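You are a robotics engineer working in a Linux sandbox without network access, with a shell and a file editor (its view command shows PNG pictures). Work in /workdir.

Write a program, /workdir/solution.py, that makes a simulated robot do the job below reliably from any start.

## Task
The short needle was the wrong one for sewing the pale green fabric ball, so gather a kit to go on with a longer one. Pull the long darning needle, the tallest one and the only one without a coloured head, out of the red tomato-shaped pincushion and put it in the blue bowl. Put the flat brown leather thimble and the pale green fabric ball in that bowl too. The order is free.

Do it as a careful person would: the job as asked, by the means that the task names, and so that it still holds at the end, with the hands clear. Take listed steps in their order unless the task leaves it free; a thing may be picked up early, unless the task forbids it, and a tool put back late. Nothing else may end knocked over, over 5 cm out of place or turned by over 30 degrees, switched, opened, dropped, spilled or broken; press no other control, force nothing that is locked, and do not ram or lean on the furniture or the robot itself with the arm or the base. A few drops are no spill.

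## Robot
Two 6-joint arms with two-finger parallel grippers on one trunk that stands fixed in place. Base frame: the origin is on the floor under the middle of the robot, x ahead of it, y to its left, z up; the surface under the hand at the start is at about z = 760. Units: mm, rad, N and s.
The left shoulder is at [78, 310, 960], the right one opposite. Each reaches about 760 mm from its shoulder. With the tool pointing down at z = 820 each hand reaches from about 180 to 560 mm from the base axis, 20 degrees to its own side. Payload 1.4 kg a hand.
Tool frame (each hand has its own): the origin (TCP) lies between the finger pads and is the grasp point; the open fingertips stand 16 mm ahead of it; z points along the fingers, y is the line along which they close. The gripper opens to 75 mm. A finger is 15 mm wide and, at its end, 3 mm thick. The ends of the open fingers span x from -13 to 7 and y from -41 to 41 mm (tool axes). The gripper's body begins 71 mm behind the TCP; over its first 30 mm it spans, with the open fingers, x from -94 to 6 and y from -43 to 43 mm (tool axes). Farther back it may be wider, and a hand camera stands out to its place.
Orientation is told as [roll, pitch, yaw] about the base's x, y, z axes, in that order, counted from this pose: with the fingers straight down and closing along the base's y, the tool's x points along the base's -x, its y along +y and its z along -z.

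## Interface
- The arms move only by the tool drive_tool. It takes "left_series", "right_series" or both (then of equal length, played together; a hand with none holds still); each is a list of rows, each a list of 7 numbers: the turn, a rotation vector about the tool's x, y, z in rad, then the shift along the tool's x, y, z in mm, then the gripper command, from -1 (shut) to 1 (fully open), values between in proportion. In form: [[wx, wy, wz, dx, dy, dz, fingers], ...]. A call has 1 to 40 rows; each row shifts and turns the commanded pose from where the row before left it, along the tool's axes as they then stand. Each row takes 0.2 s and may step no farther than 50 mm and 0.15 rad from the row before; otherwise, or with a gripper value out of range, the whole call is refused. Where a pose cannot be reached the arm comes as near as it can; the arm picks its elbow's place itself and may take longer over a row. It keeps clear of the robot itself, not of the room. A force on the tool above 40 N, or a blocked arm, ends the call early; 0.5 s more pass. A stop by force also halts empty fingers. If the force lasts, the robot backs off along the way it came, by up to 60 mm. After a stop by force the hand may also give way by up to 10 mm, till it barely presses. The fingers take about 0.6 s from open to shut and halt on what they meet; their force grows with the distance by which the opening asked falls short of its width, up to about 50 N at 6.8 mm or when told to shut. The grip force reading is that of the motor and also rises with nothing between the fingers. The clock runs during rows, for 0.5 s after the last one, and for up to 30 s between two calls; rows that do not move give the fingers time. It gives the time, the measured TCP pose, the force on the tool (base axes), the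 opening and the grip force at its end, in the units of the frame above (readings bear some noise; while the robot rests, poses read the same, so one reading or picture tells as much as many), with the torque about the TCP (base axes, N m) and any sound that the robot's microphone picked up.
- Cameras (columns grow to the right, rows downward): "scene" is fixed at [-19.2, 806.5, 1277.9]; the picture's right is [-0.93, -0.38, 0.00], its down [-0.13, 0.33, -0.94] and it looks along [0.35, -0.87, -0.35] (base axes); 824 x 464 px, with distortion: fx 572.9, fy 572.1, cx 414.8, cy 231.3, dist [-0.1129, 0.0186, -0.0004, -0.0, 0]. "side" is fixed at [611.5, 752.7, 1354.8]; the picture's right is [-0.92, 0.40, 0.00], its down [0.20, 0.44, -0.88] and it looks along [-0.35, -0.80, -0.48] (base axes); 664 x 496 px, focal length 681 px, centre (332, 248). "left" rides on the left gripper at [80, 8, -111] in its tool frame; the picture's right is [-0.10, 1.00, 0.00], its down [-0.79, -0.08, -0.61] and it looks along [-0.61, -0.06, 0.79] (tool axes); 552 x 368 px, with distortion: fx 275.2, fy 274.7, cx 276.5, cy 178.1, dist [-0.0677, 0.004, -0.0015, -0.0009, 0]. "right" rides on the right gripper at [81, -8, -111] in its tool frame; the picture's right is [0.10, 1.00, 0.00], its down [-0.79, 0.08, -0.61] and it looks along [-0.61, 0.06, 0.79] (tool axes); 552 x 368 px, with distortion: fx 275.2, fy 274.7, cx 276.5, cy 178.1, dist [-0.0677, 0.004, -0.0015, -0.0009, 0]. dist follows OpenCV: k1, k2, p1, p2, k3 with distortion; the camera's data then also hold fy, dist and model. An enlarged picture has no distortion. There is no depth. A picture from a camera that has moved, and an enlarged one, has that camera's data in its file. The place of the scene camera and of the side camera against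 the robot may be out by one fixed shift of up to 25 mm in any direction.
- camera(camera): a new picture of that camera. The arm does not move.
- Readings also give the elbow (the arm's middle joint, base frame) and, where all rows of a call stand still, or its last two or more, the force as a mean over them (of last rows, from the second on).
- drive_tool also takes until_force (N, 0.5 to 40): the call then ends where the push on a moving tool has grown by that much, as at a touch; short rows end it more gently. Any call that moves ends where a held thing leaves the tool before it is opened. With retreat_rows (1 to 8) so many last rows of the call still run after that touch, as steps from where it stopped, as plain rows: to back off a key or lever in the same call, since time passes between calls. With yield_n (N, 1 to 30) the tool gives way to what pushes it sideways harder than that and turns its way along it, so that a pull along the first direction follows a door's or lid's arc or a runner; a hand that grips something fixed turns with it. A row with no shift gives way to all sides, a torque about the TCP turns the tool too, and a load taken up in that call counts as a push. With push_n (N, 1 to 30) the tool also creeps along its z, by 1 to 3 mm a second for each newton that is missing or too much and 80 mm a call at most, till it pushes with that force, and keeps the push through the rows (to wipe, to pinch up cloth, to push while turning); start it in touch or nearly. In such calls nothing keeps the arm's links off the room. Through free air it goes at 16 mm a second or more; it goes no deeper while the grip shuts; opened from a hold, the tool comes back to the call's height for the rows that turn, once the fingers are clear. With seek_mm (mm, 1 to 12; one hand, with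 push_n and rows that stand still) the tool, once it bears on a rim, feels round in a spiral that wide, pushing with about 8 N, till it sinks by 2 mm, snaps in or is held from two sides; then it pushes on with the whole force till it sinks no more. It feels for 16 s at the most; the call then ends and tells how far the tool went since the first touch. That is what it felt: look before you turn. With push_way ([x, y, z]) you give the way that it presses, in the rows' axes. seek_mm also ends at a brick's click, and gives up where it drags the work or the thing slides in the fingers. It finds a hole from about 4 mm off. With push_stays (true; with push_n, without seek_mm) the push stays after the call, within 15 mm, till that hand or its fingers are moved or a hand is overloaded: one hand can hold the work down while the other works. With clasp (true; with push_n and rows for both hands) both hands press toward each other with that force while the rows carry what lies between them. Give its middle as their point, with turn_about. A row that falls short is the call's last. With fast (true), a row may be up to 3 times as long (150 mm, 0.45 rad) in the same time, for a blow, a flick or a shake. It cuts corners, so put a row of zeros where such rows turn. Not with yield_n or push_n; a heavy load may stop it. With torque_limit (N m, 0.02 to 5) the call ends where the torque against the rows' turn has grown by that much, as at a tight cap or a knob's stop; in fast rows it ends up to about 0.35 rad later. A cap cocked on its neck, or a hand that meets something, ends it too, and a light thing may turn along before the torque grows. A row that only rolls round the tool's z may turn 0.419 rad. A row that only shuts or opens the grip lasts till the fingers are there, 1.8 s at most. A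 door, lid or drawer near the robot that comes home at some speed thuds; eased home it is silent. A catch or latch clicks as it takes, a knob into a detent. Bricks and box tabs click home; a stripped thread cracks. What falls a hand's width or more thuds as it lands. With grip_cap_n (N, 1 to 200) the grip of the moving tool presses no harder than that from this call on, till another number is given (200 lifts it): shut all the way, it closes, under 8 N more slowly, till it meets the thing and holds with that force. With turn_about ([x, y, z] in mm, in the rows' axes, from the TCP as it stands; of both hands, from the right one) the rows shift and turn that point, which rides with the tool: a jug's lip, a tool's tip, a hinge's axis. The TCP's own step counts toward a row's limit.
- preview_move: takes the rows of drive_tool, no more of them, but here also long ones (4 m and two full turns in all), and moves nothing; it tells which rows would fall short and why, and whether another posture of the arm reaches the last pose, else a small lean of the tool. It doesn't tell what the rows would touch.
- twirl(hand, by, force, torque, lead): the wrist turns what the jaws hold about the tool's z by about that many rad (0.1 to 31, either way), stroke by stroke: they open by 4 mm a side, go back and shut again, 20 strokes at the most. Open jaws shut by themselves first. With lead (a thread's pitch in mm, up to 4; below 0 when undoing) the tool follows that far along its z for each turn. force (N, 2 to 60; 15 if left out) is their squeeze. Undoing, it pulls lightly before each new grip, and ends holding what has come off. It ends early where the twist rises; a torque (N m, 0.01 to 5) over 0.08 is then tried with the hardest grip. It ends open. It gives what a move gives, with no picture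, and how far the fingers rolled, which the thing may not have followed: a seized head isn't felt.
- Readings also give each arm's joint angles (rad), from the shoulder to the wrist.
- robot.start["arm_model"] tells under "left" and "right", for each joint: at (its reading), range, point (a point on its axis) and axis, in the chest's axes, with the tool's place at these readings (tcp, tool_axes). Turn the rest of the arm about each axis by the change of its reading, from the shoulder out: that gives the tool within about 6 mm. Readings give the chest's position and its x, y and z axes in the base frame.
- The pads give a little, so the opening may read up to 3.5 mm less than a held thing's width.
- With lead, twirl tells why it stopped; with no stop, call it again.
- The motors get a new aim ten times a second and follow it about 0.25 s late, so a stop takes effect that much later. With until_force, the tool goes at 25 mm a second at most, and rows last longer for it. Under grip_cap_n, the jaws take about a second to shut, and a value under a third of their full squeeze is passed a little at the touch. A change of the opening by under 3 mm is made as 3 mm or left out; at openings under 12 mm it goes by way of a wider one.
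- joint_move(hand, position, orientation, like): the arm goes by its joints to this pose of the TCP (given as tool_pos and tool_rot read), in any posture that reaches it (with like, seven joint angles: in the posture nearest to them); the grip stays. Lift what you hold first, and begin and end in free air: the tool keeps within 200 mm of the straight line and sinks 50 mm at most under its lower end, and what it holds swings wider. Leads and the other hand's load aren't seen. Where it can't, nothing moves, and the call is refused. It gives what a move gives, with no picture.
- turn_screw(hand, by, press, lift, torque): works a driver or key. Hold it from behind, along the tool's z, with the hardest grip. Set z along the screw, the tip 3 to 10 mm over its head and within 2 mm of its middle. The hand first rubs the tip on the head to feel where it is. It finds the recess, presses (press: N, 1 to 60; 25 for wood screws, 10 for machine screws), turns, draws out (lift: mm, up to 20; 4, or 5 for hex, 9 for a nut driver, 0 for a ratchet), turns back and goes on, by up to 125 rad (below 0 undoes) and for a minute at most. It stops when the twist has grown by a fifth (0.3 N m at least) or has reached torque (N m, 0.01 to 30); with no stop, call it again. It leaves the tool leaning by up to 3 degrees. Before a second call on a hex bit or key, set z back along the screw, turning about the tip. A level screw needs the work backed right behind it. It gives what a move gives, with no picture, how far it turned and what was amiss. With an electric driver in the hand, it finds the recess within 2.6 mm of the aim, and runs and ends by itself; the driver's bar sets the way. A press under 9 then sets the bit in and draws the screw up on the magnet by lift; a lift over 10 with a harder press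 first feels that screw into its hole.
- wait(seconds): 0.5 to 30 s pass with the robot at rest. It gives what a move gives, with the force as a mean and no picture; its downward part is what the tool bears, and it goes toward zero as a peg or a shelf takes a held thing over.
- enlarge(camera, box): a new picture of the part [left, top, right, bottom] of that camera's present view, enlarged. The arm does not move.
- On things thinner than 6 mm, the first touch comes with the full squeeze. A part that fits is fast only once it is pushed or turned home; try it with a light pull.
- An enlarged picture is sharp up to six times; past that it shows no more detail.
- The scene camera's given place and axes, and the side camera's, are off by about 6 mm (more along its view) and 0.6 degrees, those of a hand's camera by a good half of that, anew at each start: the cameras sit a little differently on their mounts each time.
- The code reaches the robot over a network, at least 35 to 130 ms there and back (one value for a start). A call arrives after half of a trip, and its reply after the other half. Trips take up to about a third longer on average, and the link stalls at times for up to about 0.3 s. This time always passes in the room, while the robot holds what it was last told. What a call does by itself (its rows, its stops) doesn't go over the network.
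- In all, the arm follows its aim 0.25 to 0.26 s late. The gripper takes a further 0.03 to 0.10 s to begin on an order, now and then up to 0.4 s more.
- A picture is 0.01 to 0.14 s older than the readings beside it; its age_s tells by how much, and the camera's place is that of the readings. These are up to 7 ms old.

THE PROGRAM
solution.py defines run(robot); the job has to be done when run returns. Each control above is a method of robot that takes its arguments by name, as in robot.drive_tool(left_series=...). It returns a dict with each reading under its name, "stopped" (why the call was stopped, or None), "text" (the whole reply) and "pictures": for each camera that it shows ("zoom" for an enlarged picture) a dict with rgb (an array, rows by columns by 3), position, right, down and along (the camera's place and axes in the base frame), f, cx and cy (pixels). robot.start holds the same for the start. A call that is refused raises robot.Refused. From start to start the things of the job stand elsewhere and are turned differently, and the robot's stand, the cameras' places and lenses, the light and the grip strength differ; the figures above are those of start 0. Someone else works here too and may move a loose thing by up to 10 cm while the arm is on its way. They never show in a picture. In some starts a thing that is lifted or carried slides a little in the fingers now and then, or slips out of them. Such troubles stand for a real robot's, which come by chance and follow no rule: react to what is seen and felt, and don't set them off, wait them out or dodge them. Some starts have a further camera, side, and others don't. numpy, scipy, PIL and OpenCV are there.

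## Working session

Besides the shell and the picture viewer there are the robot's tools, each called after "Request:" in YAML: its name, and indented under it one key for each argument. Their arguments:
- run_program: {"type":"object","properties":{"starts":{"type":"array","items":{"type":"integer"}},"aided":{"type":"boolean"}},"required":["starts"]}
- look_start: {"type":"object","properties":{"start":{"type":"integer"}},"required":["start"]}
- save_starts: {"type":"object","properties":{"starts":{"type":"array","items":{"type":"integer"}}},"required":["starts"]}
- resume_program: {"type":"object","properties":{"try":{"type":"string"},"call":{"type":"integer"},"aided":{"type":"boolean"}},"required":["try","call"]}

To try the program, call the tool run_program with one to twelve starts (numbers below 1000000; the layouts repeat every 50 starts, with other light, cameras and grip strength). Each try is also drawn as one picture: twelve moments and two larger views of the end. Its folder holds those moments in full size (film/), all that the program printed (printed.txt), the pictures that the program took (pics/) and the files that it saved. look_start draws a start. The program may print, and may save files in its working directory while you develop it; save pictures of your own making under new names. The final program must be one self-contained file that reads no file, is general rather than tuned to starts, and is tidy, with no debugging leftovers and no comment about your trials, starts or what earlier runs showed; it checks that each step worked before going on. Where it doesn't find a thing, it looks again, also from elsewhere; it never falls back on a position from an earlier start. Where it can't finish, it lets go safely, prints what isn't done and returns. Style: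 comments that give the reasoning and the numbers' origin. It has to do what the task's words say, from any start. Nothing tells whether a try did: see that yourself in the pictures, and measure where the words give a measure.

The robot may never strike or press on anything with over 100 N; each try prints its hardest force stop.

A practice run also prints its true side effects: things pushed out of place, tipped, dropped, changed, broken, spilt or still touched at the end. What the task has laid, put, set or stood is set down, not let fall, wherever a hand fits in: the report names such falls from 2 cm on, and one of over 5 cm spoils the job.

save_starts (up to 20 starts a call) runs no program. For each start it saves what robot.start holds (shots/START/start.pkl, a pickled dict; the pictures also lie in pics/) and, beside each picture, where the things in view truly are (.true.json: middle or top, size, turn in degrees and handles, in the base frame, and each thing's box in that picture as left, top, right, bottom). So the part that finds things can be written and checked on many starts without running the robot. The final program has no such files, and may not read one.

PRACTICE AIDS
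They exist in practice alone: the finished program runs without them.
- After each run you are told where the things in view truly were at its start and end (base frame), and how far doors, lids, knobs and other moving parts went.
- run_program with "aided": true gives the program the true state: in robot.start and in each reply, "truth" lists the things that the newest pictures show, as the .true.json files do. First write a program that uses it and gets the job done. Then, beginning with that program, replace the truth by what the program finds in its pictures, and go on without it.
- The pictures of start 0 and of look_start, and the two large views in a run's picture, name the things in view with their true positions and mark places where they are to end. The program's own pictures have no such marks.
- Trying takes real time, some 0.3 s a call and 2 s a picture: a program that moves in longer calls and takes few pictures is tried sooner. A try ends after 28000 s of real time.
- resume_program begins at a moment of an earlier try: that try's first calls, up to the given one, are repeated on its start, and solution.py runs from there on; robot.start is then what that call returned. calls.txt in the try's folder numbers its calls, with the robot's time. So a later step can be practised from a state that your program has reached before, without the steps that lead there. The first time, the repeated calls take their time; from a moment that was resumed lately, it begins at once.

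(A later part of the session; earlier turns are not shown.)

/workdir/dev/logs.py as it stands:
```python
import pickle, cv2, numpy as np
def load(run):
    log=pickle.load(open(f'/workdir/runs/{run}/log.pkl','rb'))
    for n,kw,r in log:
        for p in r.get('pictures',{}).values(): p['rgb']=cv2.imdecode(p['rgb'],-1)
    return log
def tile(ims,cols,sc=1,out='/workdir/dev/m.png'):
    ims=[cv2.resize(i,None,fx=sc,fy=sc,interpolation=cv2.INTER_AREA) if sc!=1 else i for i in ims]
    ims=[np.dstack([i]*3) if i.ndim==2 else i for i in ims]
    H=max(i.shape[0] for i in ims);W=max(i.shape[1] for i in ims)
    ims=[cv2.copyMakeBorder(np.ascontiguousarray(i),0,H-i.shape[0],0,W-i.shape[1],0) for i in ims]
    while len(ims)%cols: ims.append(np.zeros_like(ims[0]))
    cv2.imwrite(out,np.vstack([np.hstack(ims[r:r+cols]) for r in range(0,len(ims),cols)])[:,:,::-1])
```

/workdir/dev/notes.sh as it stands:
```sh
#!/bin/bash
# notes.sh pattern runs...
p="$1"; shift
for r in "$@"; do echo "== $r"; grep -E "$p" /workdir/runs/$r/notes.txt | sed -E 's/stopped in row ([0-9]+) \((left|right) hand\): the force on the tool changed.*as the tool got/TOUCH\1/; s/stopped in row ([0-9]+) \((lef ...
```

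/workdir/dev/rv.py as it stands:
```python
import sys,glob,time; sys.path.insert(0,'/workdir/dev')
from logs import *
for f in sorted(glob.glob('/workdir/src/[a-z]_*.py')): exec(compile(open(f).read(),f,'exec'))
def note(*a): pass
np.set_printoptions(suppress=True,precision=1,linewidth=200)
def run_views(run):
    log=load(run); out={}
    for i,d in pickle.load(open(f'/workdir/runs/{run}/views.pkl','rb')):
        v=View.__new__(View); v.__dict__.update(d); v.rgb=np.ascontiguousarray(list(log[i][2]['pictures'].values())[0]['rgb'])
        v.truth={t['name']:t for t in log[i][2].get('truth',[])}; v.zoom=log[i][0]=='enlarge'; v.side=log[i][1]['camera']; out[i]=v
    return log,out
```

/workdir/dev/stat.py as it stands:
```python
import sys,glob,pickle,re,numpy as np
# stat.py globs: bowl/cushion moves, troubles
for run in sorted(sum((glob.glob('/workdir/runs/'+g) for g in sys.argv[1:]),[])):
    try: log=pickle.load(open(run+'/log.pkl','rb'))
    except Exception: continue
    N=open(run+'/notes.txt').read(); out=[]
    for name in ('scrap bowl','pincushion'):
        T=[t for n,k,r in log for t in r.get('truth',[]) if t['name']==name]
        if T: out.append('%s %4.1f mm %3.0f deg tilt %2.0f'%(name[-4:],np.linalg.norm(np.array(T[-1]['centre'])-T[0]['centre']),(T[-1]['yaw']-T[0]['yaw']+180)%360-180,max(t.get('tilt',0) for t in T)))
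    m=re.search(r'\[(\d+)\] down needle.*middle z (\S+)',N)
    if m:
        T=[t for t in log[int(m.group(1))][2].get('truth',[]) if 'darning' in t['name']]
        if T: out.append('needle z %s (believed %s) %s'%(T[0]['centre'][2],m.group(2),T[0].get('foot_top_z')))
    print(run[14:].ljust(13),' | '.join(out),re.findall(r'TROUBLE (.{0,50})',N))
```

```bash
cd /workdir && python3 dev/stat.py '030*'; dev/notes.sh 'rim|TROUBLE|skew|down|touch|grip' runs/030_start54 runs/030_start53 2>&1 | head -120; cat dev/tail.py; cat dev/ttruth.py
```

```text
030_start26   bowl  0.0 mm   0 deg tilt  0 | hion  6.4 mm   3 deg tilt  0 | needle z 783.0 (believed 783.09) [768.0, 798.0] []
030_start27   bowl  0.0 mm   0 deg tilt  0 | hion  5.1 mm   2 deg tilt  0 | needle z 790.0 (believed 781.92) [781.0, 799.0] []
030_start28   bowl  0.0 mm   0 deg tilt  0 | hion  7.2 mm   3 deg tilt  0 | needle z 780.0 (believed 781.91) [769.0, 792.0] []
030_start29   bowl  0.0 mm   0 deg tilt  0 | hion  5.0 mm   3 deg tilt  0 | needle z 787.0 (believed 782.24) [779.0, 795.0] []
030_start53   bowl  1.0 mm   3 deg tilt  0 | hion  8.6 mm   5 deg tilt  0 | needle z 781.0 (believed 780.61) [770.0, 792.0] []
030_start54   bowl  0.0 mm   0 deg tilt  0 | hion  2.8 mm   6 deg tilt  0 | needle z 782.0 (believed 782.40) [767.0, 798.0] ['thimble the thimble is not in the fingers']
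== runs/030_start54
grep: /workdir/runs/runs/030_start54/notes.txt: No such file or directory
== runs/030_start53
grep: /workdir/runs/runs/030_start53/notes.txt: No such file or directory


# ---- dev only
import pickle, time, traceback
np.set_printoptions(suppress=True, precision=1, linewidth=220)
NOTES = []
def _fmt(a):
    if isinstance(a, (float, np.floating)): return f"{a:.2f}"
    if isinstance(a, (list, tuple)): return "(" + " ".join(_fmt(x) for x in a) + ")"
    return str(a)
def note(*a): a[0] == "~" or NOTES.append(f"[{len(LOG[0].log) - 1}] " + " ".join(_fmt(x) for x in a))
LOG = []
class Logged:
    def __init__(s, robot): s._r = robot; s.start = robot.start; s.Refused = robot.Refused; s.log = [('start', {}, s.pack(robot.start))]
    def pack(s, r):
        r = dict(r); r['pictures'] = {k: {**v, 'rgb': cv2.imencode('.png', v['rgb'])[1]} for k, v in r.get('pictures', {}).items()}; return r
    def __getattr__(s, n):
        def f(**kw):
            r = getattr(s._r, n)(**kw); s.log.append((n, kw, s.pack(r)))
            if r.get('stopped') or any('out of reach' in k for k in r): note('!!', (r.get('stopped') or '')[:75], [k for k in r if 'out of reach' in k])
            ex = [k for k in r if 'sound' in k or 'hear' in k]
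            if ex: note('sound', [r[k] for k in ex])
            return r
        return f
_run, _View = run, View
VIEWS = []
class View(_View):
    def __init__(s, picture, arm):
        super().__init__(picture, arm)
        if picture is not arm.first_picture: VIEWS.append((len(LOG[0].log) - 1, {k: v for k, v in s.__dict__.items() if k != 'rgb'}))
def run(robot):
    LOG[:] = [Logged(robot)]; NOTES.clear(); VIEWS.clear()
    try: _run(LOG[0])
    except Exception:
        print(traceback.format_exc()[-700:]); raise
    finally:
        pickle.dump(LOG[0].log, open('log.pkl', 'wb')); pickle.dump(VIEWS, open('views.pkl', 'wb')); open('notes.txt', 'w').write("\n".join(NOTES) + "\n")
import sys,pickle,numpy as np
log=pickle.load(open(f'/workdir/runs/{sys.argv[1]}/log.pkl','rb'))
for i in range(int(sys.argv[2]),min(len(log),int(sys.argv[3])+1)):
    n,k,r=log[i]; t=[t for t in r.get('truth',[]) if 'leather' in t['name']]
    if n=='drive_tool': print(i,len(k.get('right_series',[])),r.get('right_tool_pos'),r.get('right_grip_width'),r.get('right_grasp_force'),t and (t[0]['centre'],t[0]['yaw'],t[0].get('tilt'),t[0].get('foot_top_z')),(r['stopped'] or '')[:40])
```

```bash
cd /workdir && cat dev/notes.sh; dev/notes.sh 'rim|TROUBLE|skew|down|touch|grip|!!|sound' 030_start54 030_start53 2>&1 | cut -c1-200 | head -120
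```

```text
#!/bin/bash
# notes.sh pattern runs...
p="$1"; shift
for r in "$@"; do echo "== $r"; grep -E "$p" /workdir/runs/$r/notes.txt | sed -E 's/stopped in row ([0-9]+) \((left|right) hand\): the force on the tool changed.*as the tool got/TOUCH\1/; s/stopped in row ([0-9]+) \((left|right) hand\): the force on the tool changed[a-z ]*/TOUCH\1/' | grep -v '!! TOUCH' | cut -c1-190; done
== 030_start54
[10] skew left True [ 1.1 -2.1  0.7] 2.35
[22] skew left True [ 1.2 -1.2  0.9] 4.03
[35] rim [ 0.7  1.1 -4. ]
[35] set down needle [ 8.4 23.8 -6.5] axes z [ 0.2 -0.  -1. ] x [-0.3 -1.  -0. ]
[40] down needle [-0.5 -0.8  1.2] middle z 782.40 0.00 47.80
[59] skew right True [-0.6 -1.  -0.4] 2.26
[79] touch thimble [ 0.9 -0.4  3.8]
[80] grip thimble 18.90 16.40 [ 2.9 -0.6 -0.6]
[84] rim [-0.6  0.9  1.2]
[84] set down thimble [  8.6  -8.7 -17. ] axes z [ 0.2 -0.1 -1. ] x [-0.3  1.  -0.2]
[85] !! stopped in row 4 (right hand): the held thing left the tool; the commanded  ()
[85] TROUBLE thimble the thimble is not in the fingers
[108] touch ball [-1.   0.8  0.7]
[109] grip ball 25.10 15.10 [-0.5  0.4  0. ]
[113] rim [-0.8 -0.   0.4]
[113] set down ball [-16.1  11.7 -14.4] axes z [ 0.4  0.2 -0.9] x [-0.9  0.2 -0.3]
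[121] rim [-0.6  0.2  0.7]
[121] set down ball [-15.8  11.7 -13.5] axes z [ 0.2  0.2 -0.9] x [-0.9  0.3 -0.2]
[126] down ball [1.9 0.2 5.5] middle z 792.97 24.00 16.70
== 030_start53
[10] skew left True [-0.4 -3.1 -0. ] 0.73
[22] skew left True [ 0.9 -2.7 -0.2] 3.57
[35] rim [  2.2   1.8 -11.9]
[35] set down needle [ 12.9  16.3 -10.2] axes z [-0.1 -0.1 -1. ] x [-0.6 -0.8  0.2]
[40] down needle [0.  0.1 0.6] middle z 780.61 0.00 54.20
[59] skew right True [-4.4  0.5  1.8] -5.91
[80] touch thimble [ 1.1 -0.2 -3.5]
[81] grip thimble 19.00 17.00 [ 0.1 -0.2  0. ]
[85] rim [-1.7  4.4 -6.8]
[85] set down thimble [ -1.4   2.5 -19.6] axes z [ 0.  0. -1.] x [ 0.2 -1.  -0. ]
[90] down thimble [-0.8 -0.8  1.4] middle z 774.64 19.00 17.10
[116] touch ball [1.2 1.1 1.3]
[117] grip ball 25.50 15.30 [ 0.5  3.5 -0.4]
[121] rim [ 3.8 -0.6 -4. ]
[121] set down ball [  7.   -9.2 -11.5] axes z [ 0.4  0.  -0.9] x [-0.8  0.5 -0.3]
[126] down ball [2.7 1.2 6.4] middle z 796.58 24.20 16.90
```

```bash
cd /workdir && python3 dev/ttruth.py 030_start54 78 90; python3 dev/calls.py 030_start54 78 90 | cut -c1-250; cat dev/slide.py
```

```text
78 3 [549.7, -180.6, 776.5] 46.2 0.6 ([551.0, -184.0, 766.0], -97.0, 0, [760.0, 773.0]) 
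79 3 [550.0, -180.8, 777.5] 45.9 0.3 ([551.0, -184.0, 766.0], -97.0, 0, [760.0, 773.0]) 
80 4 [552.0, -181.0, 776.9] 18.9 16.4 ([552.0, -184.0, 766.0], -96.0, 0, [760.0, 773.0]) 
81 9 [550.7, -180.9, 844.2] 18.6 16.7 ([551.0, -184.0, 833.0], -96.0, 1, [826.0, 839.0]) 
82 13 [494.8, -8.6, 836.3] 18.6 16.6 ([499.0, -15.0, 824.0], -75.0, 14, [812.0, 836.0]) 
85 4 [494.5, -11.0, 815.2] 0.0 10.7 ([503.0, -15.0, 771.0], -75.0, 167, [761.0, 782.0]) stopped in row 4 (right hand): the held 
86 4 [491.3, -13.1, 866.3] 0.0 10.5 ([503.0, -15.0, 771.0], -75.0, 167, [761.0, 782.0]) 
87 25 [466.2, -18.6, 884.5] 75.1 0.1 ([503.0, -15.0, 771.0], -75.0, 167, [761.0, 782.0]) 
78 r 114.4 3 sum [-0.1 -0.3  8. ] pos [549.7, -180.6, 776.5] F [-3.5, -0.8, 5.9] w 46.2 0.6 
79 r 115.5 3 sum [  0.1   0.5 -13. ] pos [550.0, -180.8, 777.5] F [0.4, -0.4, 1.5] w 45.9 0.3 
80 r 119.5 4 sum [0. 0. 0.] pos [552.0, -181.0, 776.9] F [6.4, 0.8, 3.3] w 18.9 16.4 
81 r 122.1 9 sum [  0.3   6.4 -79.2] pos [550.7, -180.9, 844.2] F [11.5, 2.7, -0.4] w 18.6 16.7 
82 r 126.2 13 sum [173.4 -48.2   1.5] pos [494.8, -8.6, 836.3] F [2.9, 2.1, 1.6] w 18.6 16.6 
83 wait
84 camera
85 r 129.2 4 sum [ 3.2 -4.  22.1] pos [494.5, -11.0, 815.2] F [1.4, 1.2, 0.3] w 0.0 10.7 stopped in row 4 (right hand): the held thing left the tool; the comma
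86 r 130.6 4 sum [-10.9  10.9 -58.1] pos [491.3, -13.1, 866.3] F [-5.6, -3.5, -3.4] w 0.0 10.5 
87 r 136.6 25 sum [ 15.9 -11.1 -22.4] pos [466.2, -18.6, 884.5] F [-0.5, -0.8, -1.3] w 75.1 0.1 
88 wait
89 camera
90 wait
from rv import *
import re
# slide.py name globs: in-hand displacement (tool frame) per call
key={'thimble':'leather','ball':'fabric ball','needle':'darning'}[sys.argv[1]]
for run in sorted(sum((glob.glob('runs/'+g) for g in sys.argv[2:]),[])):
    try: log=pickle.load(open(run+'/log.pkl','rb'))
    except Exception: continue
    N=open(run+'/notes.txt').read()
    for m in re.finditer(r'\[(\d+)\] '+('squeeze' if key=='darning' else 'grip '+sys.argv[1]),N):
        i=int(m.group(1)); side='left' if 'left_series' in log[i][1] else 'right'; out=[]; d0=None
        for j in range(i,len(log)):
            n,k,r=log[j]
            if n!='drive_tool': continue
            if side+'_series' not in k or k[side+'_series'][-1][-1]>-0.99: break
            T=[t for t in r.get('truth',[]) if key in t['name']]
            if not T: continue
            R=from_angles(r[side+'_tool_rot']); d=(np.array(T[0]['centre'])-r[side+'_tool_pos'])@R
            if d0 is None: d0=d
            e=d-d0; w=r[side+'_grip_width']
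            out.append('LOST' if w<3 and key!='darning' else '%.0f,%.0f/%.1f/%d'%(e[0],e[2],w,T[0].get('tilt',0)))
            if out[-1]=='LOST': break
        print(run[5:].replace('_start',':').ljust(7),'z%4.1f'%(d0[2] if d0 is not None else 0),' '.join(out))
```

```bash
cd /workdir && cat dev/exp_hold.py; ls dev runs | tr '\n' ' '
```

```text
CONFIGS = [(5, 0, 0), (20, 0, 0), (20, 12, 0), (20, -12, 0), (20, 0, 90), (10, 0, 0), (5, 12, 0), (8, 0, 90)]
def _run(robot):
    global SQUEEZE
    job = Job(robot); arm = job.arms[1]; job.take_turn(arm)
    def truth():
        for n, k, r in robot.log[::-1][:1]:
            for t in r.get('truth', []):
                if 'leather' in t['name']: return t
        return {}
    res = {}
    real_sight = job.sight
    for force, along, swing in CONFIGS * 2:
        out = []
        try:
            job.load = None
            job.inspect(arm, "thimble", job.things["thimble"].place) or job.locate("thimble")
            GRIPS["thimble"] = Grip(75.0 if swing else 46.0, np.array([-1.0, 0.0, 10.0]), 0)
            def sight(a, name, near):
                s = real_sight(a, name, near)
                if s and name == "thimble": s.heading += swing
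                return s
            job.sight = sight
            job.things["thimble"].heading += swing
            for _ in range(2):
                place = job.centre_on(arm, "thimble", *job.aim_at(arm, "thimble"))
                place = place - along * compass(truth().get('yaw', 0))
                job.check(arm.creep(place + HEIGHT_DOUBT * UP, 2.0) or arm.touch_down(place[2] - HEIGHT_DOUBT))
                error = np.clip(place[2] - arm.p[2], -HEIGHT_DOUBT, HEIGHT_DOUBT); arm.lift += error
                if abs(error) < 7: break
            job.sight = real_sight
            arm.grip(0.0, force); i0 = len(robot.log) - 1
            out.append('%.1f/%.0fN' % (arm.width, arm.squeeze))
            base, R0 = arm.p.copy(), arm.R.copy()
            arm.move(base + 45 * UP, speed=50)
            way = np.array([-20.0, -130, 0]) if base[1] > -300 else np.array([20.0, 130, 0])
            sgn = 1 if bearing(-R0[:, 0]) < arm.facing(base) else -1
            for c in range(6):
                if arm.width < 3: break
                t = truth(); out.append('%.1f:%s' % (arm.width, t.get('tilt')))
                arm.move(base + 50 * UP + way * (c % 2 == 0), turn(sgn * 0.7 * (c % 2 == 0) * UP) @ R0, speed=80)
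            if arm.width < 3: out.append('LOST')
            else:
                out.append('%.1f:%s' % (arm.width, truth().get('tilt')))
                arm.move(base + 15 * UP, speed=40); arm.creep(base + 2 * UP, 2)
            arm.grip(min(75, arm.width + 20)); arm.move(at_height(arm.p, TRAVEL))
            t = [t for n, k, r in robot.log for t in r.get('truth', []) if 'leather' in t['name']][-1]
            job.things["thimble"] = Sighting(at_height(t['centre'], 766.0), 1.0)
            note('EXP', (force, along, swing), i0, ' '.join(out))
        except Trouble as e:
            job.sight = real_sight
            note('EXP', (force, along, swing), str(e)[:50])
dev: aim.py ba.py ba_004_start0.pkl ba_004_start3.pkl base.py build.sh c_fabr.png c_leat.png calls.py collect.py exp1.py exp_hold.py exp_pinch.py hook_aside.py kin.py logs.py m.png m1.png m2.png m3.png mont.py moves.py notes.sh ntruth.py ov.py pics.py pivot.py reach.py rv.py slide.py src_010 src_012 src_018 src_026 stat.py summ.py t1.py t2.py t3.py t_adj.py t_cal.py t_cross.py t_depth.py t_det.py t_ik.py t_needle.py t_plan.py t_rim.py t_show.py t_touch.py tail.py tile.py tips.py ttruth.py zooms.py  runs: 003_start0 004_start0 004_start1 004_start3 005_start0 006_start1 006_start12 006_start18 006_start21 006_start24 006_start4 006_start5 006_start9 007_start0 008_start1 008_start12 008_start2 008_start3 008_start4 008_start5 008_start6 008_start8 009_start2 010_start12 010_start2 010_start4 010_start5 011_start12 011_start2 011_start4 011_start5 011_start7 011_start8 012_start10 012_start11 012_start13 012_start9 013_start10 014_start10 015_start10 016_start10 017_start10 018_start14 018_start15 018_start16 018_start17 018_start18 018_start19 018_start20 018_start21 018_start22 018_start23 018_start24 018_start25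 019_start25 020_start25 021_start12 021_start16 021_start20 021_start21 021_start25 021_start9 022_start25 023_start25 024_start16 024_start21 025_start16 026_start16 026_start25 027_start2 027_start20 027_start21 027_start25 027_start7 027_start9 028_start26 028_start27 028_start28 028_start29 028_start50 028_start51 028_start53 028_start54 029_start28 029_start53 029_start54 030_start26 030_start27 030_start28 030_start29 030_start53 030_start54 
```

```bash
cd /workdir && cd dev && cp rv.py /tmp/rv_copy.py && cd .. && PYTHONPATH=dev python3 dev/slide.py thimble '027*' '028*' '029*' '030*' 2>&1 | cut -c1-220
```

```text
Traceback (most recent call last):
  File "/workdir/dev/slide.py", line 1, in <module>
    from rv import *
  File "/workdir/dev/rv.py", line 2, in <module>
    from logs import *
  File "/workdir/dev/logs.py", line 1, in <module>
    import pickle, cv2, numpy as np
ModuleNotFoundError: No module named 'cv2'
```

```bash
cd /workdir && python3 dev/slide.py thimble '018*' '021*' '027*' '028*' '029*' '030*' 2>&1 | cut -c1-220; grep -h EXP runs/0{24,25,26}*/notes.txt | cut -c1-150 | head -70
```

```text
018:14  z10.1 0,0/18.6/1 -1,0/18.6/3 4,2/18.4/6 3,1/18.4/6 4,1/18.4/6 4,1/18.4/6
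018:15  z 6.3 0,0/18.9/0 0,0/18.9/2 0,1/18.9/3 1,2/18.9/3 1,1/18.9/3 0,1/18.9/3
018:16  z 9.8 0,0/18.7/2 2,1/18.5/3 1,3/18.5/4 4,2/18.5/5 3,2/18.5/4 2,2/18.5/4
018:17  z11.7 0,0/18.9/0 1,0/18.9/2 0,2/18.9/0 0,1/18.6/1 1,1/18.6/0 1,1/18.6/0
018:18  z 9.9 0,0/18.9/0 1,-0/18.9/3 2,2/18.9/2 4,3/18.9/2 4,2/18.9/2 3,3/18.7/2
018:19  z 9.5 0,0/18.6/0 -1,-0/18.6/1 -2,2/18.6/1 -3,2/18.6/1 -3,2/18.6/1 -3,2/18.6/1
018:21  z21.7 0,0/18.5/5 3,7/7.0/90 3,7/7.0/89
018:21  z23.6 0,0/18.9/173 1,-0/18.9/172 9,-1/18.9/173 9,-1/18.9/174 9,-1/18.9/174 9,-1/18.9/174
018:22  z11.3 0,0/18.8/0 1,1/18.5/2 0,2/18.5/1 -0,2/18.5/1 -0,2/18.5/1 -0,2/18.5/1
018:23  z10.5 0,0/18.9/0 0,1/18.6/2 2,4/18.6/1 2,3/18.6/1 2,3/18.6/0 2,3/18.6/0
018:24  z13.2 0,0/18.9/0 0,1/18.9/0 0,2/18.9/1 1,2/18.9/1 2,2/18.9/12 1,2/18.9/2 1,0/18.9/1 1,0/18.9/1 1,1/18.9/1 1,0/18.9/0
018:25  z11.2 0,0/18.5/1 1,1/18.5/2 0,2/18.5/0 1,2/18.5/0 -0,3/18.5/0 -0,3/18.5/0
021:12  z12.0 0,0/18.4/1 -1,1/18.4/1 -3,6/18.4/15 -0,5/18.4/16 0,5/18.4/16 2,4/18.4/7 3,3/18.4/13 3,3/18.4/14 3,4/18.4/13 3,3/18.4/13 3,3/18.4/14
021:16  z10.3 0,0/18.9/1 0,0/18.7/2 1,2/18.7/1 3,1/18.7/1 3,1/18.7/1 2,1/18.7/1
021:20  z15.7 0,0/18.5/1 0,2/18.2/2 LOST
021:20  z16.7 0,0/18.5/167 1,0/18.5/168 2,1/18.5/167 4,1/18.5/167 4,0/18.5/167 3,-0/18.5/167 4,0/18.5/167
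021:21  z20.6 0,0/18.9/3 0,2/8.1/83 1,3/8.1/82
021:21  z22.2 0,0/18.9/5 LOST
021:21  z22.5 0,0/18.5/173 1,0/18.5/173 9,-1/18.5/169 9,-1/18.5/170 9,-1/18.5/170 9,-2/18.5/169
021:25  z11.1 0,0/18.5/1 1,1/18.5/1 1,2/18.5/1 2,3/18.5/2 2,2/18.5/1 2,2/18.5/1
021:9   z10.3 0,0/18.8/0 -0,1/18.8/2 1,2/18.8/1 1,2/18.8/1 1,2/18.8/1 2,2/18.8/1
027:2   z 9.5 0,0/18.7/1 1,1/18.7/2 -15,4/18.7/10 -16,4/18.7/11 -16,4/18.7/11 -15,4/18.7/11
027:20  z10.2 0,0/18.9/1 -1,1/18.9/2 2,1/18.9/2 -10,3/18.9/3 -9,3/18.9/2 -10,3/18.9/2 -10,2/18.5/4
027:21  z 9.7 0,0/18.9/0 0,1/18.9/1 6,2/18.9/3 6,3/18.9/3 7,2/18.9/3 7,2/18.9/3 7,2/18.9/3
027:25  z11.0 0,0/19.2/0 -1,1/18.9/2 0,4/18.5/22 0,3/18.5/22 1,4/18.5/22 -0,4/18.5/21
027:7   z 9.1 0,0/19.0/0 -0,0/19.0/2 1,2/19.0/2 -0,2/19.0/1 0,2/18.9/1 1,3/18.9/1 0,1/18.9/1
027:9   z11.0 0,0/18.8/0 -0,0/18.8/2 -1,1/18.8/5 -0,0/18.8/5 -0,-0/18.8/5 0,1/18.8/5
028:26  z14.9 0,0/18.8/0 0,0/18.8/1 3,1/18.8/5 3,1/18.8/5 3,0/18.8/5 3,0/18.8/5
028:27  z10.0 0,0/18.9/0 -1,1/18.8/7 -0,4/18.8/12 0,4/18.8/12 0,5/18.8/12 1,5/18.8/12
028:28  z 9.6 0,0/19.0/0 0,2/18.5/12 -1,3/18.0/15 LOST
028:29  z 8.1 0,0/18.7/1 -0,1/18.7/1 7,-2/18.7/10 9,-2/18.7/10 9,-2/18.7/11 8,-3/18.7/11
028:50  z10.4 0,0/18.4/0 -0,1/18.4/2 -3,3/18.4/1 -4,4/18.4/1 -4,4/18.4/1 -4,3/18.4/1
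028:51  z11.9 0,0/19.3/1 1,1/19.3/2 -3,3/19.2/12 -3,3/19.2/13 -3,4/19.2/12 -3,4/19.2/12
028:53  z11.7 0,0/18.8/1 -1,1/18.5/2 10,6/18.5/12 15,6/18.5/10 17,6/18.5/11 17,6/18.5/11 17,5/18.5/11
028:54  z10.3 0,0/19.2/1 -1,-0/18.9/0 LOST
030:26  z15.5 0,0/18.8/1 1,0/18.5/1 4,1/18.5/5 4,1/18.5/5 4,1/18.5/6 4,0/18.5/6
030:27  z 9.7 0,0/19.1/0 0,1/18.9/1 2,4/18.9/13 2,4/18.9/14 3,4/18.9/14 3,3/18.9/14
030:28  z 9.8 0,0/19.0/0 -0,1/19.0/1 -2,1/19.0/1 -1,1/19.0/1 -2,1/19.0/1 -1,0/19.0/1
030:29  z 8.0 0,0/18.7/0 1,0/18.7/1 7,-1/18.7/10 7,-0/18.7/9 10,-2/18.7/10 9,-3/18.7/11 9,-3/18.7/11 9,-2/18.7/11
030:53  z12.8 0,0/19.0/1 -0,1/19.0/1 16,5/19.0/4 17,4/19.0/4 18,4/19.0/4 17,4/19.0/4
030:54  z10.9 0,0/18.9/0 0,0/18.6/1 -2,3/18.6/14 LOST
```

```bash
cd /workdir && grep EXP runs/*/notes.txt | cut -c1-170 | head -70
```

```text
runs/029_start28/notes.txt:[39] EXP (5 0 0) 28 20.5/8N 20.5:2 20.5:2 20.5:0 20.5:2 20.5:0 20.0:17 20.0:15
runs/029_start28/notes.txt:[62] EXP (20 0 0) 57 19.0/17N 19.0:5 19.0:5 LOST
runs/029_start28/notes.txt:[96] EXP (20 12 0) 82 19.2/18N 19.2:169 19.2:168 19.2:169 9.8:90 9.8:90 9.8:90 9.8:90
runs/029_start28/notes.txt:[128] EXP (20 -12 0) 117 18.5/16N 18.5:169 18.5:167 18.5:168 18.5:167 18.5:168 18.5:167 18.5:168
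runs/029_start28/notes.txt:[157] EXP (20 0 90) 146 37.5/18N 37.5:169 37.2:170 37.2:170 37.2:170 37.2:170 37.2:170 37.2:170
runs/029_start28/notes.txt:[186] EXP (10 0 0) 175 20.5/8N 20.5:170 20.5:170 20.5:170 20.5:170 20.5:170 20.5:170 20.5:170
runs/029_start28/notes.txt:[213] EXP (5 12 0) 205 22.0/5N 22.0:170 21.8:166 21.8:166 21.8:166 6.5:172 LOST
runs/029_start28/notes.txt:[243] EXP (8 0 90) 232 41.8/6N 41.8:168 40.8:170 40.8:171 40.8:170 40.8:170 40.8:170 40.8:170
runs/029_start28/notes.txt:[267] EXP (5 0 0) 262 21.2/5N 21.2:169 21.2:170 LOST
runs/029_start28/notes.txt:[293] EXP (20 0 0) 285 18.8/17N 18.5:7 18.5:7 18.5:6 18.5:7 18.0:14 LOST
runs/029_start28/notes.txt:[322] EXP (20 12 0) 314 19.2/18N 19.2:170 16.2:146 16.2:146 16.2:145 16.2:146 LOST
runs/029_start28/notes.txt:[355] EXP (20 -12 0) 344 18.2/17N 18.2:2 17.8:7 17.8:7 17.8:7 17.8:7 17.8:7 17.8:7
runs/029_start28/notes.txt:[378] EXP (20 0 90) 373 37.2/16N 37.2:1 6.0:0 LOST
runs/029_start28/notes.txt:[407] EXP (10 0 0) 396 20.5/8N 20.5:5 20.5:5 20.5:4 20.5:5 20.5:4 20.5:5 20.5:4
runs/029_start28/notes.txt:[439] EXP (5 12 0) 428 23.0/3N 23.0:2 20.5:7 21.0:7 21.0:7 21.0:9 21.0:10 21.0:9
runs/029_start28/notes.txt:[468] EXP (8 0 90) 457 42.0/5N 41.8:1 41.8:1 41.8:1 41.8:1 41.8:1 41.8:1 41.8:1
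runs/029_start53/notes.txt:[40] EXP (5 0 0) 29 20.7/7N 20.6:2 20.6:2 20.6:4 20.4:11 20.4:11 20.4:11 20.4:11
runs/029_start53/notes.txt:[63] EXP (20 0 0) 58 18.5/16N 18.5:1 18.5:1 LOST
runs/029_start53/notes.txt:[94] EXP (20 12 0) 83 18.8/17N 18.3:164 18.3:165 18.3:164 18.3:165 18.3:163 18.3:164 18.3:163
runs/029_start53/notes.txt:[118] EXP (20 -12 0) 112 17.6/17N 17.6:169 17.6:170 17.6:168 LOST
runs/029_start53/notes.txt:[143] EXP (20 0 90) 137 37.5/16N 37.1:1 37.1:3 5.0:0 LOST
runs/029_start53/notes.txt:[169] EXP (10 0 0) 161 19.7/10N 19.7:2 19.7:3 19.7:1 19.7:6 19.5:11 LOST
runs/029_start53/notes.txt:[200] EXP (5 12 0) 189 21.6/6N 21.6:1 21.6:1 21.6:1 21.6:1 21.6:1 21.6:1 21.6:1
runs/029_start53/notes.txt:[227] EXP (8 0 90) 219 40.9/6N 40.9:2 40.9:3 40.9:0 40.9:4 12.9:0 LOST
runs/029_start53/notes.txt:[257] EXP (5 0 0) 246 21.7/4N 21.7:1 21.7:1 21.7:0 21.7:2 21.7:0 21.7:2 21.7:0
runs/029_start53/notes.txt:[289] EXP (20 0 0) 278 18.8/17N 18.8:1 18.8:2 18.8:1 18.8:2 18.8:0 18.3:8 18.3:7
runs/029_start53/notes.txt:[314] EXP (20 12 0) 308 19.3/16N 19.3:2 18.9:10 4.2:172 LOST
runs/029_start53/notes.txt:[345] EXP (20 -12 0) 334 18.1/16N 18.1:168 18.1:167 18.1:167 18.1:167 18.1:167 18.1:167 18.1:167
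runs/029_start53/notes.txt:[374] EXP (20 0 90) 363 37.8/17N 37.7:171 37.7:170 37.7:169 37.7:170 37.7:169 37.7:170 37.7:169
runs/029_start53/notes.txt:[399] EXP (10 0 0) 393 20.0/10N 20.0:171 19.9:165 19.7:165 LOST
runs/029_start53/notes.txt:[431] EXP (5 12 0) 420 21.8/4N 21.8:171 21.8:169 21.7:165 21.7:164 21.7:165 21.7:164 21.7:165
runs/029_start53/notes.txt:[460] EXP (8 0 90) 449 41.0/7N 41.0:169 41.0:171 41.2:169 41.2:171 41.2:169 41.2:171 41.2:169
runs/029_start54/notes.txt:[36] EXP (5 0 0) 28 20.5/9N 20.5:1 20.5:1 20.5:7 20.2:6 20.2:7 LOST
runs/029_start54/notes.txt:[68] EXP (20 0 0) 56 18.6/16N 18.6:168 18.6:167 18.6:168 18.6:167 17.8:162 17.8:161 17.8:161
runs/029_start54/notes.txt:[100] EXP (20 12 0) 89 18.9/16N 18.9:169 18.9:168 18.4:163 18.4:162 18.4:163 18.4:162 18.4:162
runs/029_start54/notes.txt:[148] EXP (20 -12 0) 134 7.6/19N 7.6:90 7.6:91 7.6:90 7.6:91 7.6:90 7.6:92 7.6:90
runs/029_start54/notes.txt:[183] EXP (20 0 90) 180 0.8/0N LOST
runs/029_start54/notes.txt:[223] EXP (10 0 0) 220 0.8/0N LOST
runs/029_start54/notes.txt:[265] EXP (5 12 0) 262 0.0/0N LOST
runs/029_start54/notes.txt:[306] EXP (8 0 90) 303 0.0/0N LOST
runs/029_start54/notes.txt:[346] EXP (5 0 0) 343 0.0/0N LOST
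runs/029_start54/notes.txt:[383] EXP (20 0 0) 380 1.1/0N LOST
runs/029_start54/notes.txt:[422] EXP (20 12 0) 419 0.0/0N LOST
runs/029_start54/notes.txt:[479] EXP (20 -12 0) 467 19.2/16N 18.9:170 18.9:170 18.9:169 18.9:170 18.9:169 18.9:170 18.9:169
runs/029_start54/notes.txt:[530] EXP (20 0 90) 518 37.8/16N 37.8:169 37.8:170 37.8:169 37.5:169 37.3:171 37.3:169 37.3:172
runs/029_start54/notes.txt:[560] EXP (10 0 0) 549 20.2/9N 20.2:167 20.2:168 20.2:168 20.2:168 20.2:168 20.2:168 20.2:168
runs/029_start54/notes.txt:[594] EXP (5 12 0) 583 20.5/8N 20.5:171 20.5:171 20.5:171 20.2:167 20.2:168 20.2:167 20.0:162
runs/029_start54/notes.txt:[630] EXP (8 0 90) 616 41.9/6N 41.9:167 41.9:168 41.6:168 41.6:168 39.2:170 39.2:170 39.2:170
```

Request:
run_program:
  starts: [55,56,57,58,59,60,61,62]
  aided: true

```text
start 55: the program ran to its end; ended at 197 s after 136 calls; force stops 0; side effects: none; picture: runs/031_start55/film.png
truly, at the start (base frame, mm): scrap bowl middle [439.0, 84.0, 782.0], turned -121.0 degrees; leather thimble middle [568.0, -128.0, 766.0], turned -1.0 degrees; fabric ball middle [430.0, -130.0, 775.0], turned -90.0 degrees; pincushion middle [570.0, 150.0, 782.0], turned 90.0 degrees; finished fabric bead middle [655.0, 479.0, 777.0], turned -90.0 degrees
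truly, at the end (base frame, mm): long darning needle middle [439.0, 79.0, 767.0], turned -123.0 degrees; scrap bowl middle [439.0, 84.0, 782.0], turned -121.0 degrees; leather thimble middle [439.0, 83.0, 775.0], turned -2.0 degrees; fabric ball middle [465.0, 90.0, 786.0], turned -95.0 degrees; glass-headed pin middle [542.0, 163.0, 802.0], turned -18.0 degrees; glass-headed pin middle [557.0, 175.0, 804.0], turned -70.0 degrees; glass-headed pin middle [547.0, 144.0, 804.0], turned 33.0 degrees; pincushion middle [565.0, 155.0, 782.0], turned 93.0 degrees; glass-headed pin middle [587.0, 158.0, 802.0], turned -172.0 degrees; finished fabric bead middle [655.0, 479.0, 777.0], turned -90.0 degrees
truly, parts that move: bail of the pot of finished beads turns from 0 (shut) to 165 (open) degrees: -0 at the start, -0 to -0 on the way, -0 at the end; sewing box lid turns from 0 (shut) to 93 (open) degrees: -0 at the start, -0 to -0 on the way, -0 at the end
All three things are in the bowl.

start 56: the program ran to its end; ended at 208 s after 149 calls; force stops 0; side effects: none; picture: runs/031_start56/film.png
truly, at the start (base frame, mm): scrap bowl middle [321.0, 62.0, 782.0], turned 65.0 degrees; leather thimble middle [494.0, -127.0, 766.0], turned -56.0 degrees; fabric ball middle [380.0, -80.0, 775.0], turned -90.0 degrees; finished fabric bead middle [605.0, 501.0, 777.0], turned -90.0 degrees; finished fabric bead middle [605.0, 529.0, 777.0], turned -90.0 degrees; pot of finished beads middle [630.0, 515.0, 790.0], turned 10.0 degrees; finished fabric bead middle [630.0, 486.0, 777.0], turned -90.0 degrees; finished fabric bead middle [630.0, 515.0, 777.0], turned -90.0 degrees; pincushion middle [520.0, 200.0, 782.0], turned 90.0 degrees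; finished fabric bead middle [630.0, 543.0, 777.0], turned -90.0 degrees; sewing box lid middle [692.0, -231.0, 813.0], turned to -0.0 degrees (shut 0.0, open 93.0)
truly, at the end (base frame, mm): long darning needle middle [316.0, 58.0, 767.0], turned -152.0 degrees; scrap bowl middle [321.0, 62.0, 782.0], turned 65.0 degrees; leather thimble middle [323.0, 54.0, 774.0], turned -43.0 degrees; fabric ball middle [332.0, 79.0, 783.0], turned -93.0 degrees; glass-headed pin middle [494.0, 211.0, 802.0], turned -18.0 degrees; glass-headed pin middle [499.0, 193.0, 804.0], turned 34.0 degrees; glass-headed pin middle [514.0, 181.0, 802.0], turned 85.0 degrees; pincushion middle [517.0, 204.0, 782.0], turned 94.0 degrees; glass-headed pin middle [540.0, 207.0, 802.0], turned -172.0 degrees; glass-headed pin middle [531.0, 190.0, 804.0], turned 136.0 degrees; finished fabric bead middle [605.0, 501.0, 777.0], turned -90.0 degrees; finished fabric bead middle [605.0, 529.0, 777.0], turned -90.0 degrees; finished fabric bead middle [630.0, 486.0, 777.0], turned -90.0 degrees; pot of finished beads middle [630.0, 515.0, 790.0], turned 10.0 degrees; finished fabric bead middle [630.0, 515.0, 777.0], turned -90.0 degrees; finished fabric bead middle [630.0, 543.0, 777.0], turned -90.0 degrees
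truly, parts that move: sewing box lid turns from 0 (shut) to 93 (open) degrees: -0 at the start, -0 to -0 on the way, -0 at the end
All three things are in the bowl.

start 57: the program ran to its end; ended at 212 s after 143 calls; force stops 0; side effects: none; picture: runs/031_start57/film.png
truly, at the start (base frame, mm): scrap bowl middle [359.0, -20.0, 782.0], turned 24.0 degrees; leather thimble middle [451.0, -211.0, 766.0], turned -135.0 degrees; fabric ball middle [380.0, -180.0, 775.0], turned -90.0 degrees; pot of finished beads middle [630.0, 415.0, 790.0], turned 10.0 degrees; finished fabric bead middle [630.0, 415.0, 777.0], turned -90.0 degrees; finished fabric bead middle [630.0, 443.0, 777.0], turned -90.0 degrees; finished fabric bead middle [630.0, 386.0, 777.0], turned -90.0 degrees; finished fabric bead middle [655.0, 429.0, 777.0], turned -90.0 degrees; finished fabric bead middle [655.0, 400.0, 777.0], turned -90.0 degrees; sewing box lid middle [691.0, -331.0, 813.0], turned to -0.0 degrees (shut 0.0, open 93.0); bail of the pot of finished beads middle [680.0, 424.0, 822.0], turned to -0.0 degrees (shut 0.0, open 165.0); sewing box middle [692.0, -331.0, 785.0], turned -91.0 degrees
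truly, at the end (base frame, mm): long darning needle middle [362.0, -25.0, 767.0], turned -147.0 degrees; scrap bowl middle [359.0, -20.0, 782.0], turned 24.0 degrees; leather thimble middle [366.0, -33.0, 774.0], turned -142.0 degrees; fabric ball middle [353.0, -14.0, 784.0], turned -86.0 degrees; glass-headed pin middle [508.0, 127.0, 804.0], turned -70.0 degrees; glass-headed pin middle [493.0, 115.0, 802.0], turned -19.0 degrees; glass-headed pin middle [498.0, 97.0, 804.0], turned 33.0 degrees; glass-headed pin middle [538.0, 111.0, 802.0], turned -173.0 degrees; pincushion middle [515.0, 108.0, 782.0], turned 93.0 degrees; glass-headed pin middle [512.0, 84.0, 802.0], turned 84.0 degrees; glass-headed pin middle [529.0, 93.0, 804.0], turned 136.0 degrees
truly, parts that move: sewing box lid turns from 0 (shut) to 93 (open) degrees: -0 at the start, -0 to -0 on the way, -0 at the end; bail of the pot of finished beads turns from 0 (shut) to 165 (open) degrees: -0 at the start, -0 to -0 on the way, -0 at the end
All three things are in the bowl.

start 58: the program ran to its end; ended at 641 s after 467 calls; force stops 0; side effects: long darning needle was let fall 3 cm into its place; picture: runs/031_start58/film.png
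truly, at the start (base frame, mm): long darning needle middle [483.0, 219.0, 811.0], turned -124.0 degrees; scrap bowl middle [338.0, 52.0, 782.0], turned -6.0 degrees; leather thimble middle [462.0, -179.0, 766.0], turned -20.0 degrees; fabric ball middle [330.0, -80.0, 775.0], turned -90.0 degrees; pot of finished beads middle [580.0, 515.0, 790.0], turned 10.0 degrees; finished fabric bead middle [580.0, 486.0, 777.0], turned -90.0 degrees; finished fabric bead middle [580.0, 515.0, 777.0], turned -90.0 degrees; sewing box lid middle [642.0, -231.0, 813.0], turned to -0.0 degrees (shut 0.0, open 93.0); finished fabric bead middle [580.0, 543.0, 777.0], turned -90.0 degrees; pincushion middle [470.0, 200.0, 782.0], turned 90.0 degrees; finished fabric bead middle [605.0, 501.0, 777.0], turned -90.0 degrees; sewing box middle [642.0, -231.0, 785.0], turned -91.0 degrees; bail of the pot of finished beads middle [630.0, 524.0, 822.0], turned to -0.0 degrees (shut 0.0, open 165.0); finished fabric bead middle [605.0, 529.0, 777.0], turned -90.0 degrees; stray fabric scrap middle [634.0, 41.0, 766.0], its own corners [[628.0, 55.0, 766.0], [627.0, 33.0, 766.0], [639.0, 32.0, 766.0], [640.0, 43.0, 766.0]], 100% lying open
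truly, at the end (base frame, mm): long darning needle middle [337.0, 50.0, 767.0], turned -156.0 degrees; scrap bowl middle [338.0, 52.0, 782.0], turned -6.0 degrees; leather thimble middle [461.0, -179.0, 766.0], turned -20.0 degrees; fabric ball middle [339.0, 54.0, 783.0], turned -84.0 degrees; glass-headed pin middle [444.0, 208.0, 802.0], turned -14.0 degrees; glass-headed pin middle [451.0, 190.0, 804.0], turned 37.0 degrees; glass-headed pin middle [490.0, 207.0, 802.0], turned -168.0 degrees; glass-headed pin middle [466.0, 179.0, 802.0], turned 89.0 degrees; pincushion middle [467.0, 202.0, 782.0], turned 97.0 degrees; glass-headed pin middle [483.0, 189.0, 804.0], turned 140.0 degrees; pot of finished beads middle [580.0, 515.0, 790.0], turned 10.0 degrees; thread spool middle [568.0, -590.0, 797.0], turned -90.0 degrees; top drawer of the notions chest middle [681.0, -410.0, 945.0], slid to 0.0 (shut 0.0, open 140.0); lid of the recipe box middle [696.0, -396.0, 1001.0], turned to -0.0 degrees (shut 0.0, open 110.0); second drawer of the notions chest middle [681.0, -410.0, 889.0], slid to 0.0 (shut 0.0, open 140.0); flat box for recipe sheets middle [698.0, -396.0, 994.0], turned -90.0 degrees
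truly, parts that move: sewing box lid turns from 0 (shut) to 93 (open) degrees: -0 at the start, -0 to -0 on the way, -0 at the end; bail of the pot of finished beads turns from 0 (shut) to 165 (open) degrees: -0 at the start, -0 to -0 on the way, -0 at the end; top drawer of the notions chest slides from 0 (shut) to 140 (open) mm: 0 at the start, 0 to 0 on the way, 0 at the end; second drawer of the notions chest slides from 0 (shut) to 140 (open) mm: 0 at the start, 0 to 0 on the way, 0 at the end; lid of the recipe box turns from 0 (shut) to 110 (open) degrees: -0 at the start, -0 to -0 on the way, -0 at the end; third drawer of the notions chest slides from 0 (shut) to 140 (open) mm: 0 at the start, 0 to 0 on the way, 0 at the end; bail of the small aluminium pot turns from 0 (shut) to 165 (open) degrees: -0 at the start, -0 to -0 on the way, -0 at the end; bottom drawer of the notions chest slides from 0 (shut) to 140 (open) mm: 0 at the start, 0 to 0 on the way, 0 at the end
thimble, attempt 1: the fingers did not close on the thimble
thimble, attempt 2: the fingers did not close on the thimble
thimble, attempt 3: the fingers did not close on the thimble
thimble, attempt 4: the fingers did not close on the thimble
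thimble, attempt 5: the fingers did not close on the thimble
thimble, attempt 6: the fingers did not close on the thimble
thimble, attempt 1: the fingers did not close on the thimble
thimble, attempt 2: the fingers did not close on the thimble
thimble, attempt 3: the fingers did not close on the thimble
thimble, attempt 4: the fingers did not close on the thimble
thimble, attempt 5: the fingers did not close on the thimble
thimble, attempt 6: the fingers did not close on the thimble
Not in the bowl: thimble.

start 59: the program ran to its end; ended at 194 s after 135 calls; force stops 0; side effects: none; picture: runs/031_start59/film.png
truly, at the start (base frame, mm): scrap bowl middle [367.0, 63.0, 782.0], turned 70.0 degrees; leather thimble middle [445.0, -80.0, 766.0], turned 73.0 degrees; fabric ball middle [380.0, -80.0, 775.0], turned -90.0 degrees; pot of finished beads middle [630.0, 515.0, 790.0], turned 10.0 degrees; pincushion middle [520.0, 200.0, 782.0], turned 90.0 degrees; finished fabric bead middle [630.0, 515.0, 777.0], turned -90.0 degrees; finished fabric bead middle [630.0, 543.0, 777.0], turned -90.0 degrees
truly, at the end (base frame, mm): long darning needle middle [367.0, 63.0, 767.0], turned -166.0 degrees; scrap bowl middle [367.0, 63.0, 782.0], turned 70.0 degrees; leather thimble middle [372.0, 69.0, 774.0], turned 91.0 degrees; fabric ball middle [348.0, 48.0, 784.0], turned -91.0 degrees; glass-headed pin middle [493.0, 212.0, 802.0], turned -19.0 degrees; glass-headed pin middle [508.0, 223.0, 804.0], turned -71.0 degrees; glass-headed pin middle [498.0, 193.0, 804.0], turned 32.0 degrees; glass-headed pin middle [512.0, 181.0, 802.0], turned 84.0 degrees; pincushion middle [515.0, 204.0, 782.0], turned 92.0 degrees; glass-headed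 pin middle [538.0, 206.0, 802.0], turned -173.0 degrees; glass-headed pin middle [529.0, 189.0, 804.0], turned 135.0 degrees; pot of finished beads middle [630.0, 515.0, 790.0], turned 10.0 degrees; thread spool middle [618.0, -590.0, 797.0], turned -90.0 degrees
truly, parts that move: sewing box lid turns from 0 (shut) to 93 (open) degrees: -0 at the start, -0 to -0 on the way, -0 at the end
All three things are in the bowl.

start 60: the program ran to its end; ended at 201 s after 135 calls; force stops 0; side effects: none; picture: runs/031_start60/film.png
truly, at the start (base frame, mm): scrap bowl middle [427.0, -2.0, 782.0], turned 96.0 degrees; leather thimble middle [543.0, -142.0, 766.0], turned -88.0 degrees; fabric ball middle [430.0, -130.0, 775.0], turned -90.0 degrees; pincushion middle [570.0, 150.0, 782.0], turned 90.0 degrees
truly, at the end (base frame, mm): long darning needle middle [426.0, -1.0, 767.0], turned -117.0 degrees; scrap bowl middle [430.0, -1.0, 782.0], turned 103.0 degrees; leather thimble middle [425.0, -6.0, 774.0], turned -57.0 degrees; fabric ball middle [446.0, 11.0, 783.0], turned -107.0 degrees; glass-headed pin middle [544.0, 159.0, 802.0], turned -17.0 degrees; glass-headed pin middle [550.0, 140.0, 804.0], turned 35.0 degrees; pincushion middle [567.0, 152.0, 782.0], turned 95.0 degrees; glass-headed pin middle [565.0, 128.0, 802.0], turned 86.0 degrees; glass-headed pin middle [590.0, 155.0, 802.0], turned -171.0 degrees
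truly, parts that move: sewing box lid turns from 0 (shut) to 93 (open) degrees: -0 at the start, -0 to -0 on the way, -0 at the end
All three things are in the bowl.

start 61: the program ran to its end; ended at 214 s after 141 calls; force stops 0; side effects: none; picture: runs/031_start61/film.png
truly, at the start (base frame, mm): long darning needle middle [583.0, 119.0, 811.0], turned -124.0 degrees; scrap bowl middle [446.0, 20.0, 782.0], turned -101.0 degrees; leather thimble middle [510.0, -236.0, 766.0], turned 96.0 degrees; fabric ball middle [430.0, -180.0, 775.0], turned -90.0 degrees; finished fabric bead middle [655.0, 429.0, 777.0], turned -90.0 degrees; pot of finished beads middle [680.0, 415.0, 790.0], turned 10.0 degrees
truly, at the end (base frame, mm): long darning needle middle [442.0, 26.0, 767.0], turned -148.0 degrees; scrap bowl middle [446.0, 20.0, 782.0], turned -101.0 degrees; leather thimble middle [441.0, 23.0, 774.0], turned 106.0 degrees; fabric ball middle [465.0, 21.0, 783.0], turned -140.0 degrees; glass-headed pin middle [545.0, 112.0, 802.0], turned -19.0 degrees; glass-headed pin middle [561.0, 123.0, 804.0], turned -71.0 degrees; finished fabric bead middle [655.0, 429.0, 777.0], turned -90.0 degrees
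truly, parts that move: sewing box lid turns from 0 (shut) to 93 (open) degrees: -0 at the start, -0 to -0 on the way, -0 at the end
All three things are in the bowl.

start 62: the program ran to its end; ended at 209 s after 148 calls; force stops 0; side effects: long darning needle was let fall 2 cm into its place; picture: runs/031_start62/film.png
truly, at the start (base frame, mm): scrap bowl middle [529.0, 4.0, 782.0], turned -172.0 degrees; leather thimble middle [509.0, -293.0, 766.0], turned -79.0 degrees; fabric ball middle [430.0, -130.0, 775.0], turned -90.0 degrees; pot of finished beads middle [680.0, 465.0, 790.0], turned 10.0 degrees
truly, at the end (base frame, mm): long darning needle middle [532.0, -1.0, 767.0], turned -99.0 degrees; scrap bowl middle [529.0, 4.0, 782.0], turned -171.0 degrees; leather thimble middle [533.0, 12.0, 774.0], turned 30.0 degrees; fabric ball middle [551.0, -7.0, 784.0], turned 179.0 degrees; glass-headed pin middle [545.0, 160.0, 802.0], turned -17.0 degrees; glass-headed pin middle [559.0, 172.0, 804.0], turned -68.0 degrees; glass-headed pin middle [550.0, 141.0, 804.0], turned 35.0 degrees; pincushion middle [567.0, 153.0, 782.0], turned 95.0 degrees; glass-headed pin middle [565.0, 129.0, 802.0], turned 86.0 degrees; glass-headed pin middle [590.0, 156.0, 802.0], turned -171.0 degrees; glass-headed pin middle [582.0, 139.0, 804.0], turned 137.0 degrees
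truly, parts that move: sewing box lid turns from 0 (shut) to 93 (open) degrees: -0 at the start, -0 to -0 on the way, -0 at the end; second drawer of the notions chest slides from 0 (shut) to 140 (open) mm: 0 at the start, 0 to 0 on the way, 0 at the end; top drawer of the notions chest slides from 0 (shut) to 140 (open) mm: 0 at the start, 0 to 0 on the way, 0 at the end; third drawer of the notions chest slides from 0 (shut) to 140 (open) mm: 0 at the start, 0 to 0 on the way, 0 at the end; bottom drawer of the notions chest slides from 0 (shut) to 140 (open) mm: 0 at the start, 0 to 0 on the way, 0 at the end; lid of the recipe box turns from 0 (shut) to 110 (open) degrees: -0 at the start, -0 to -0 on the way, -0 at the end
All three things are in the bowl.
```

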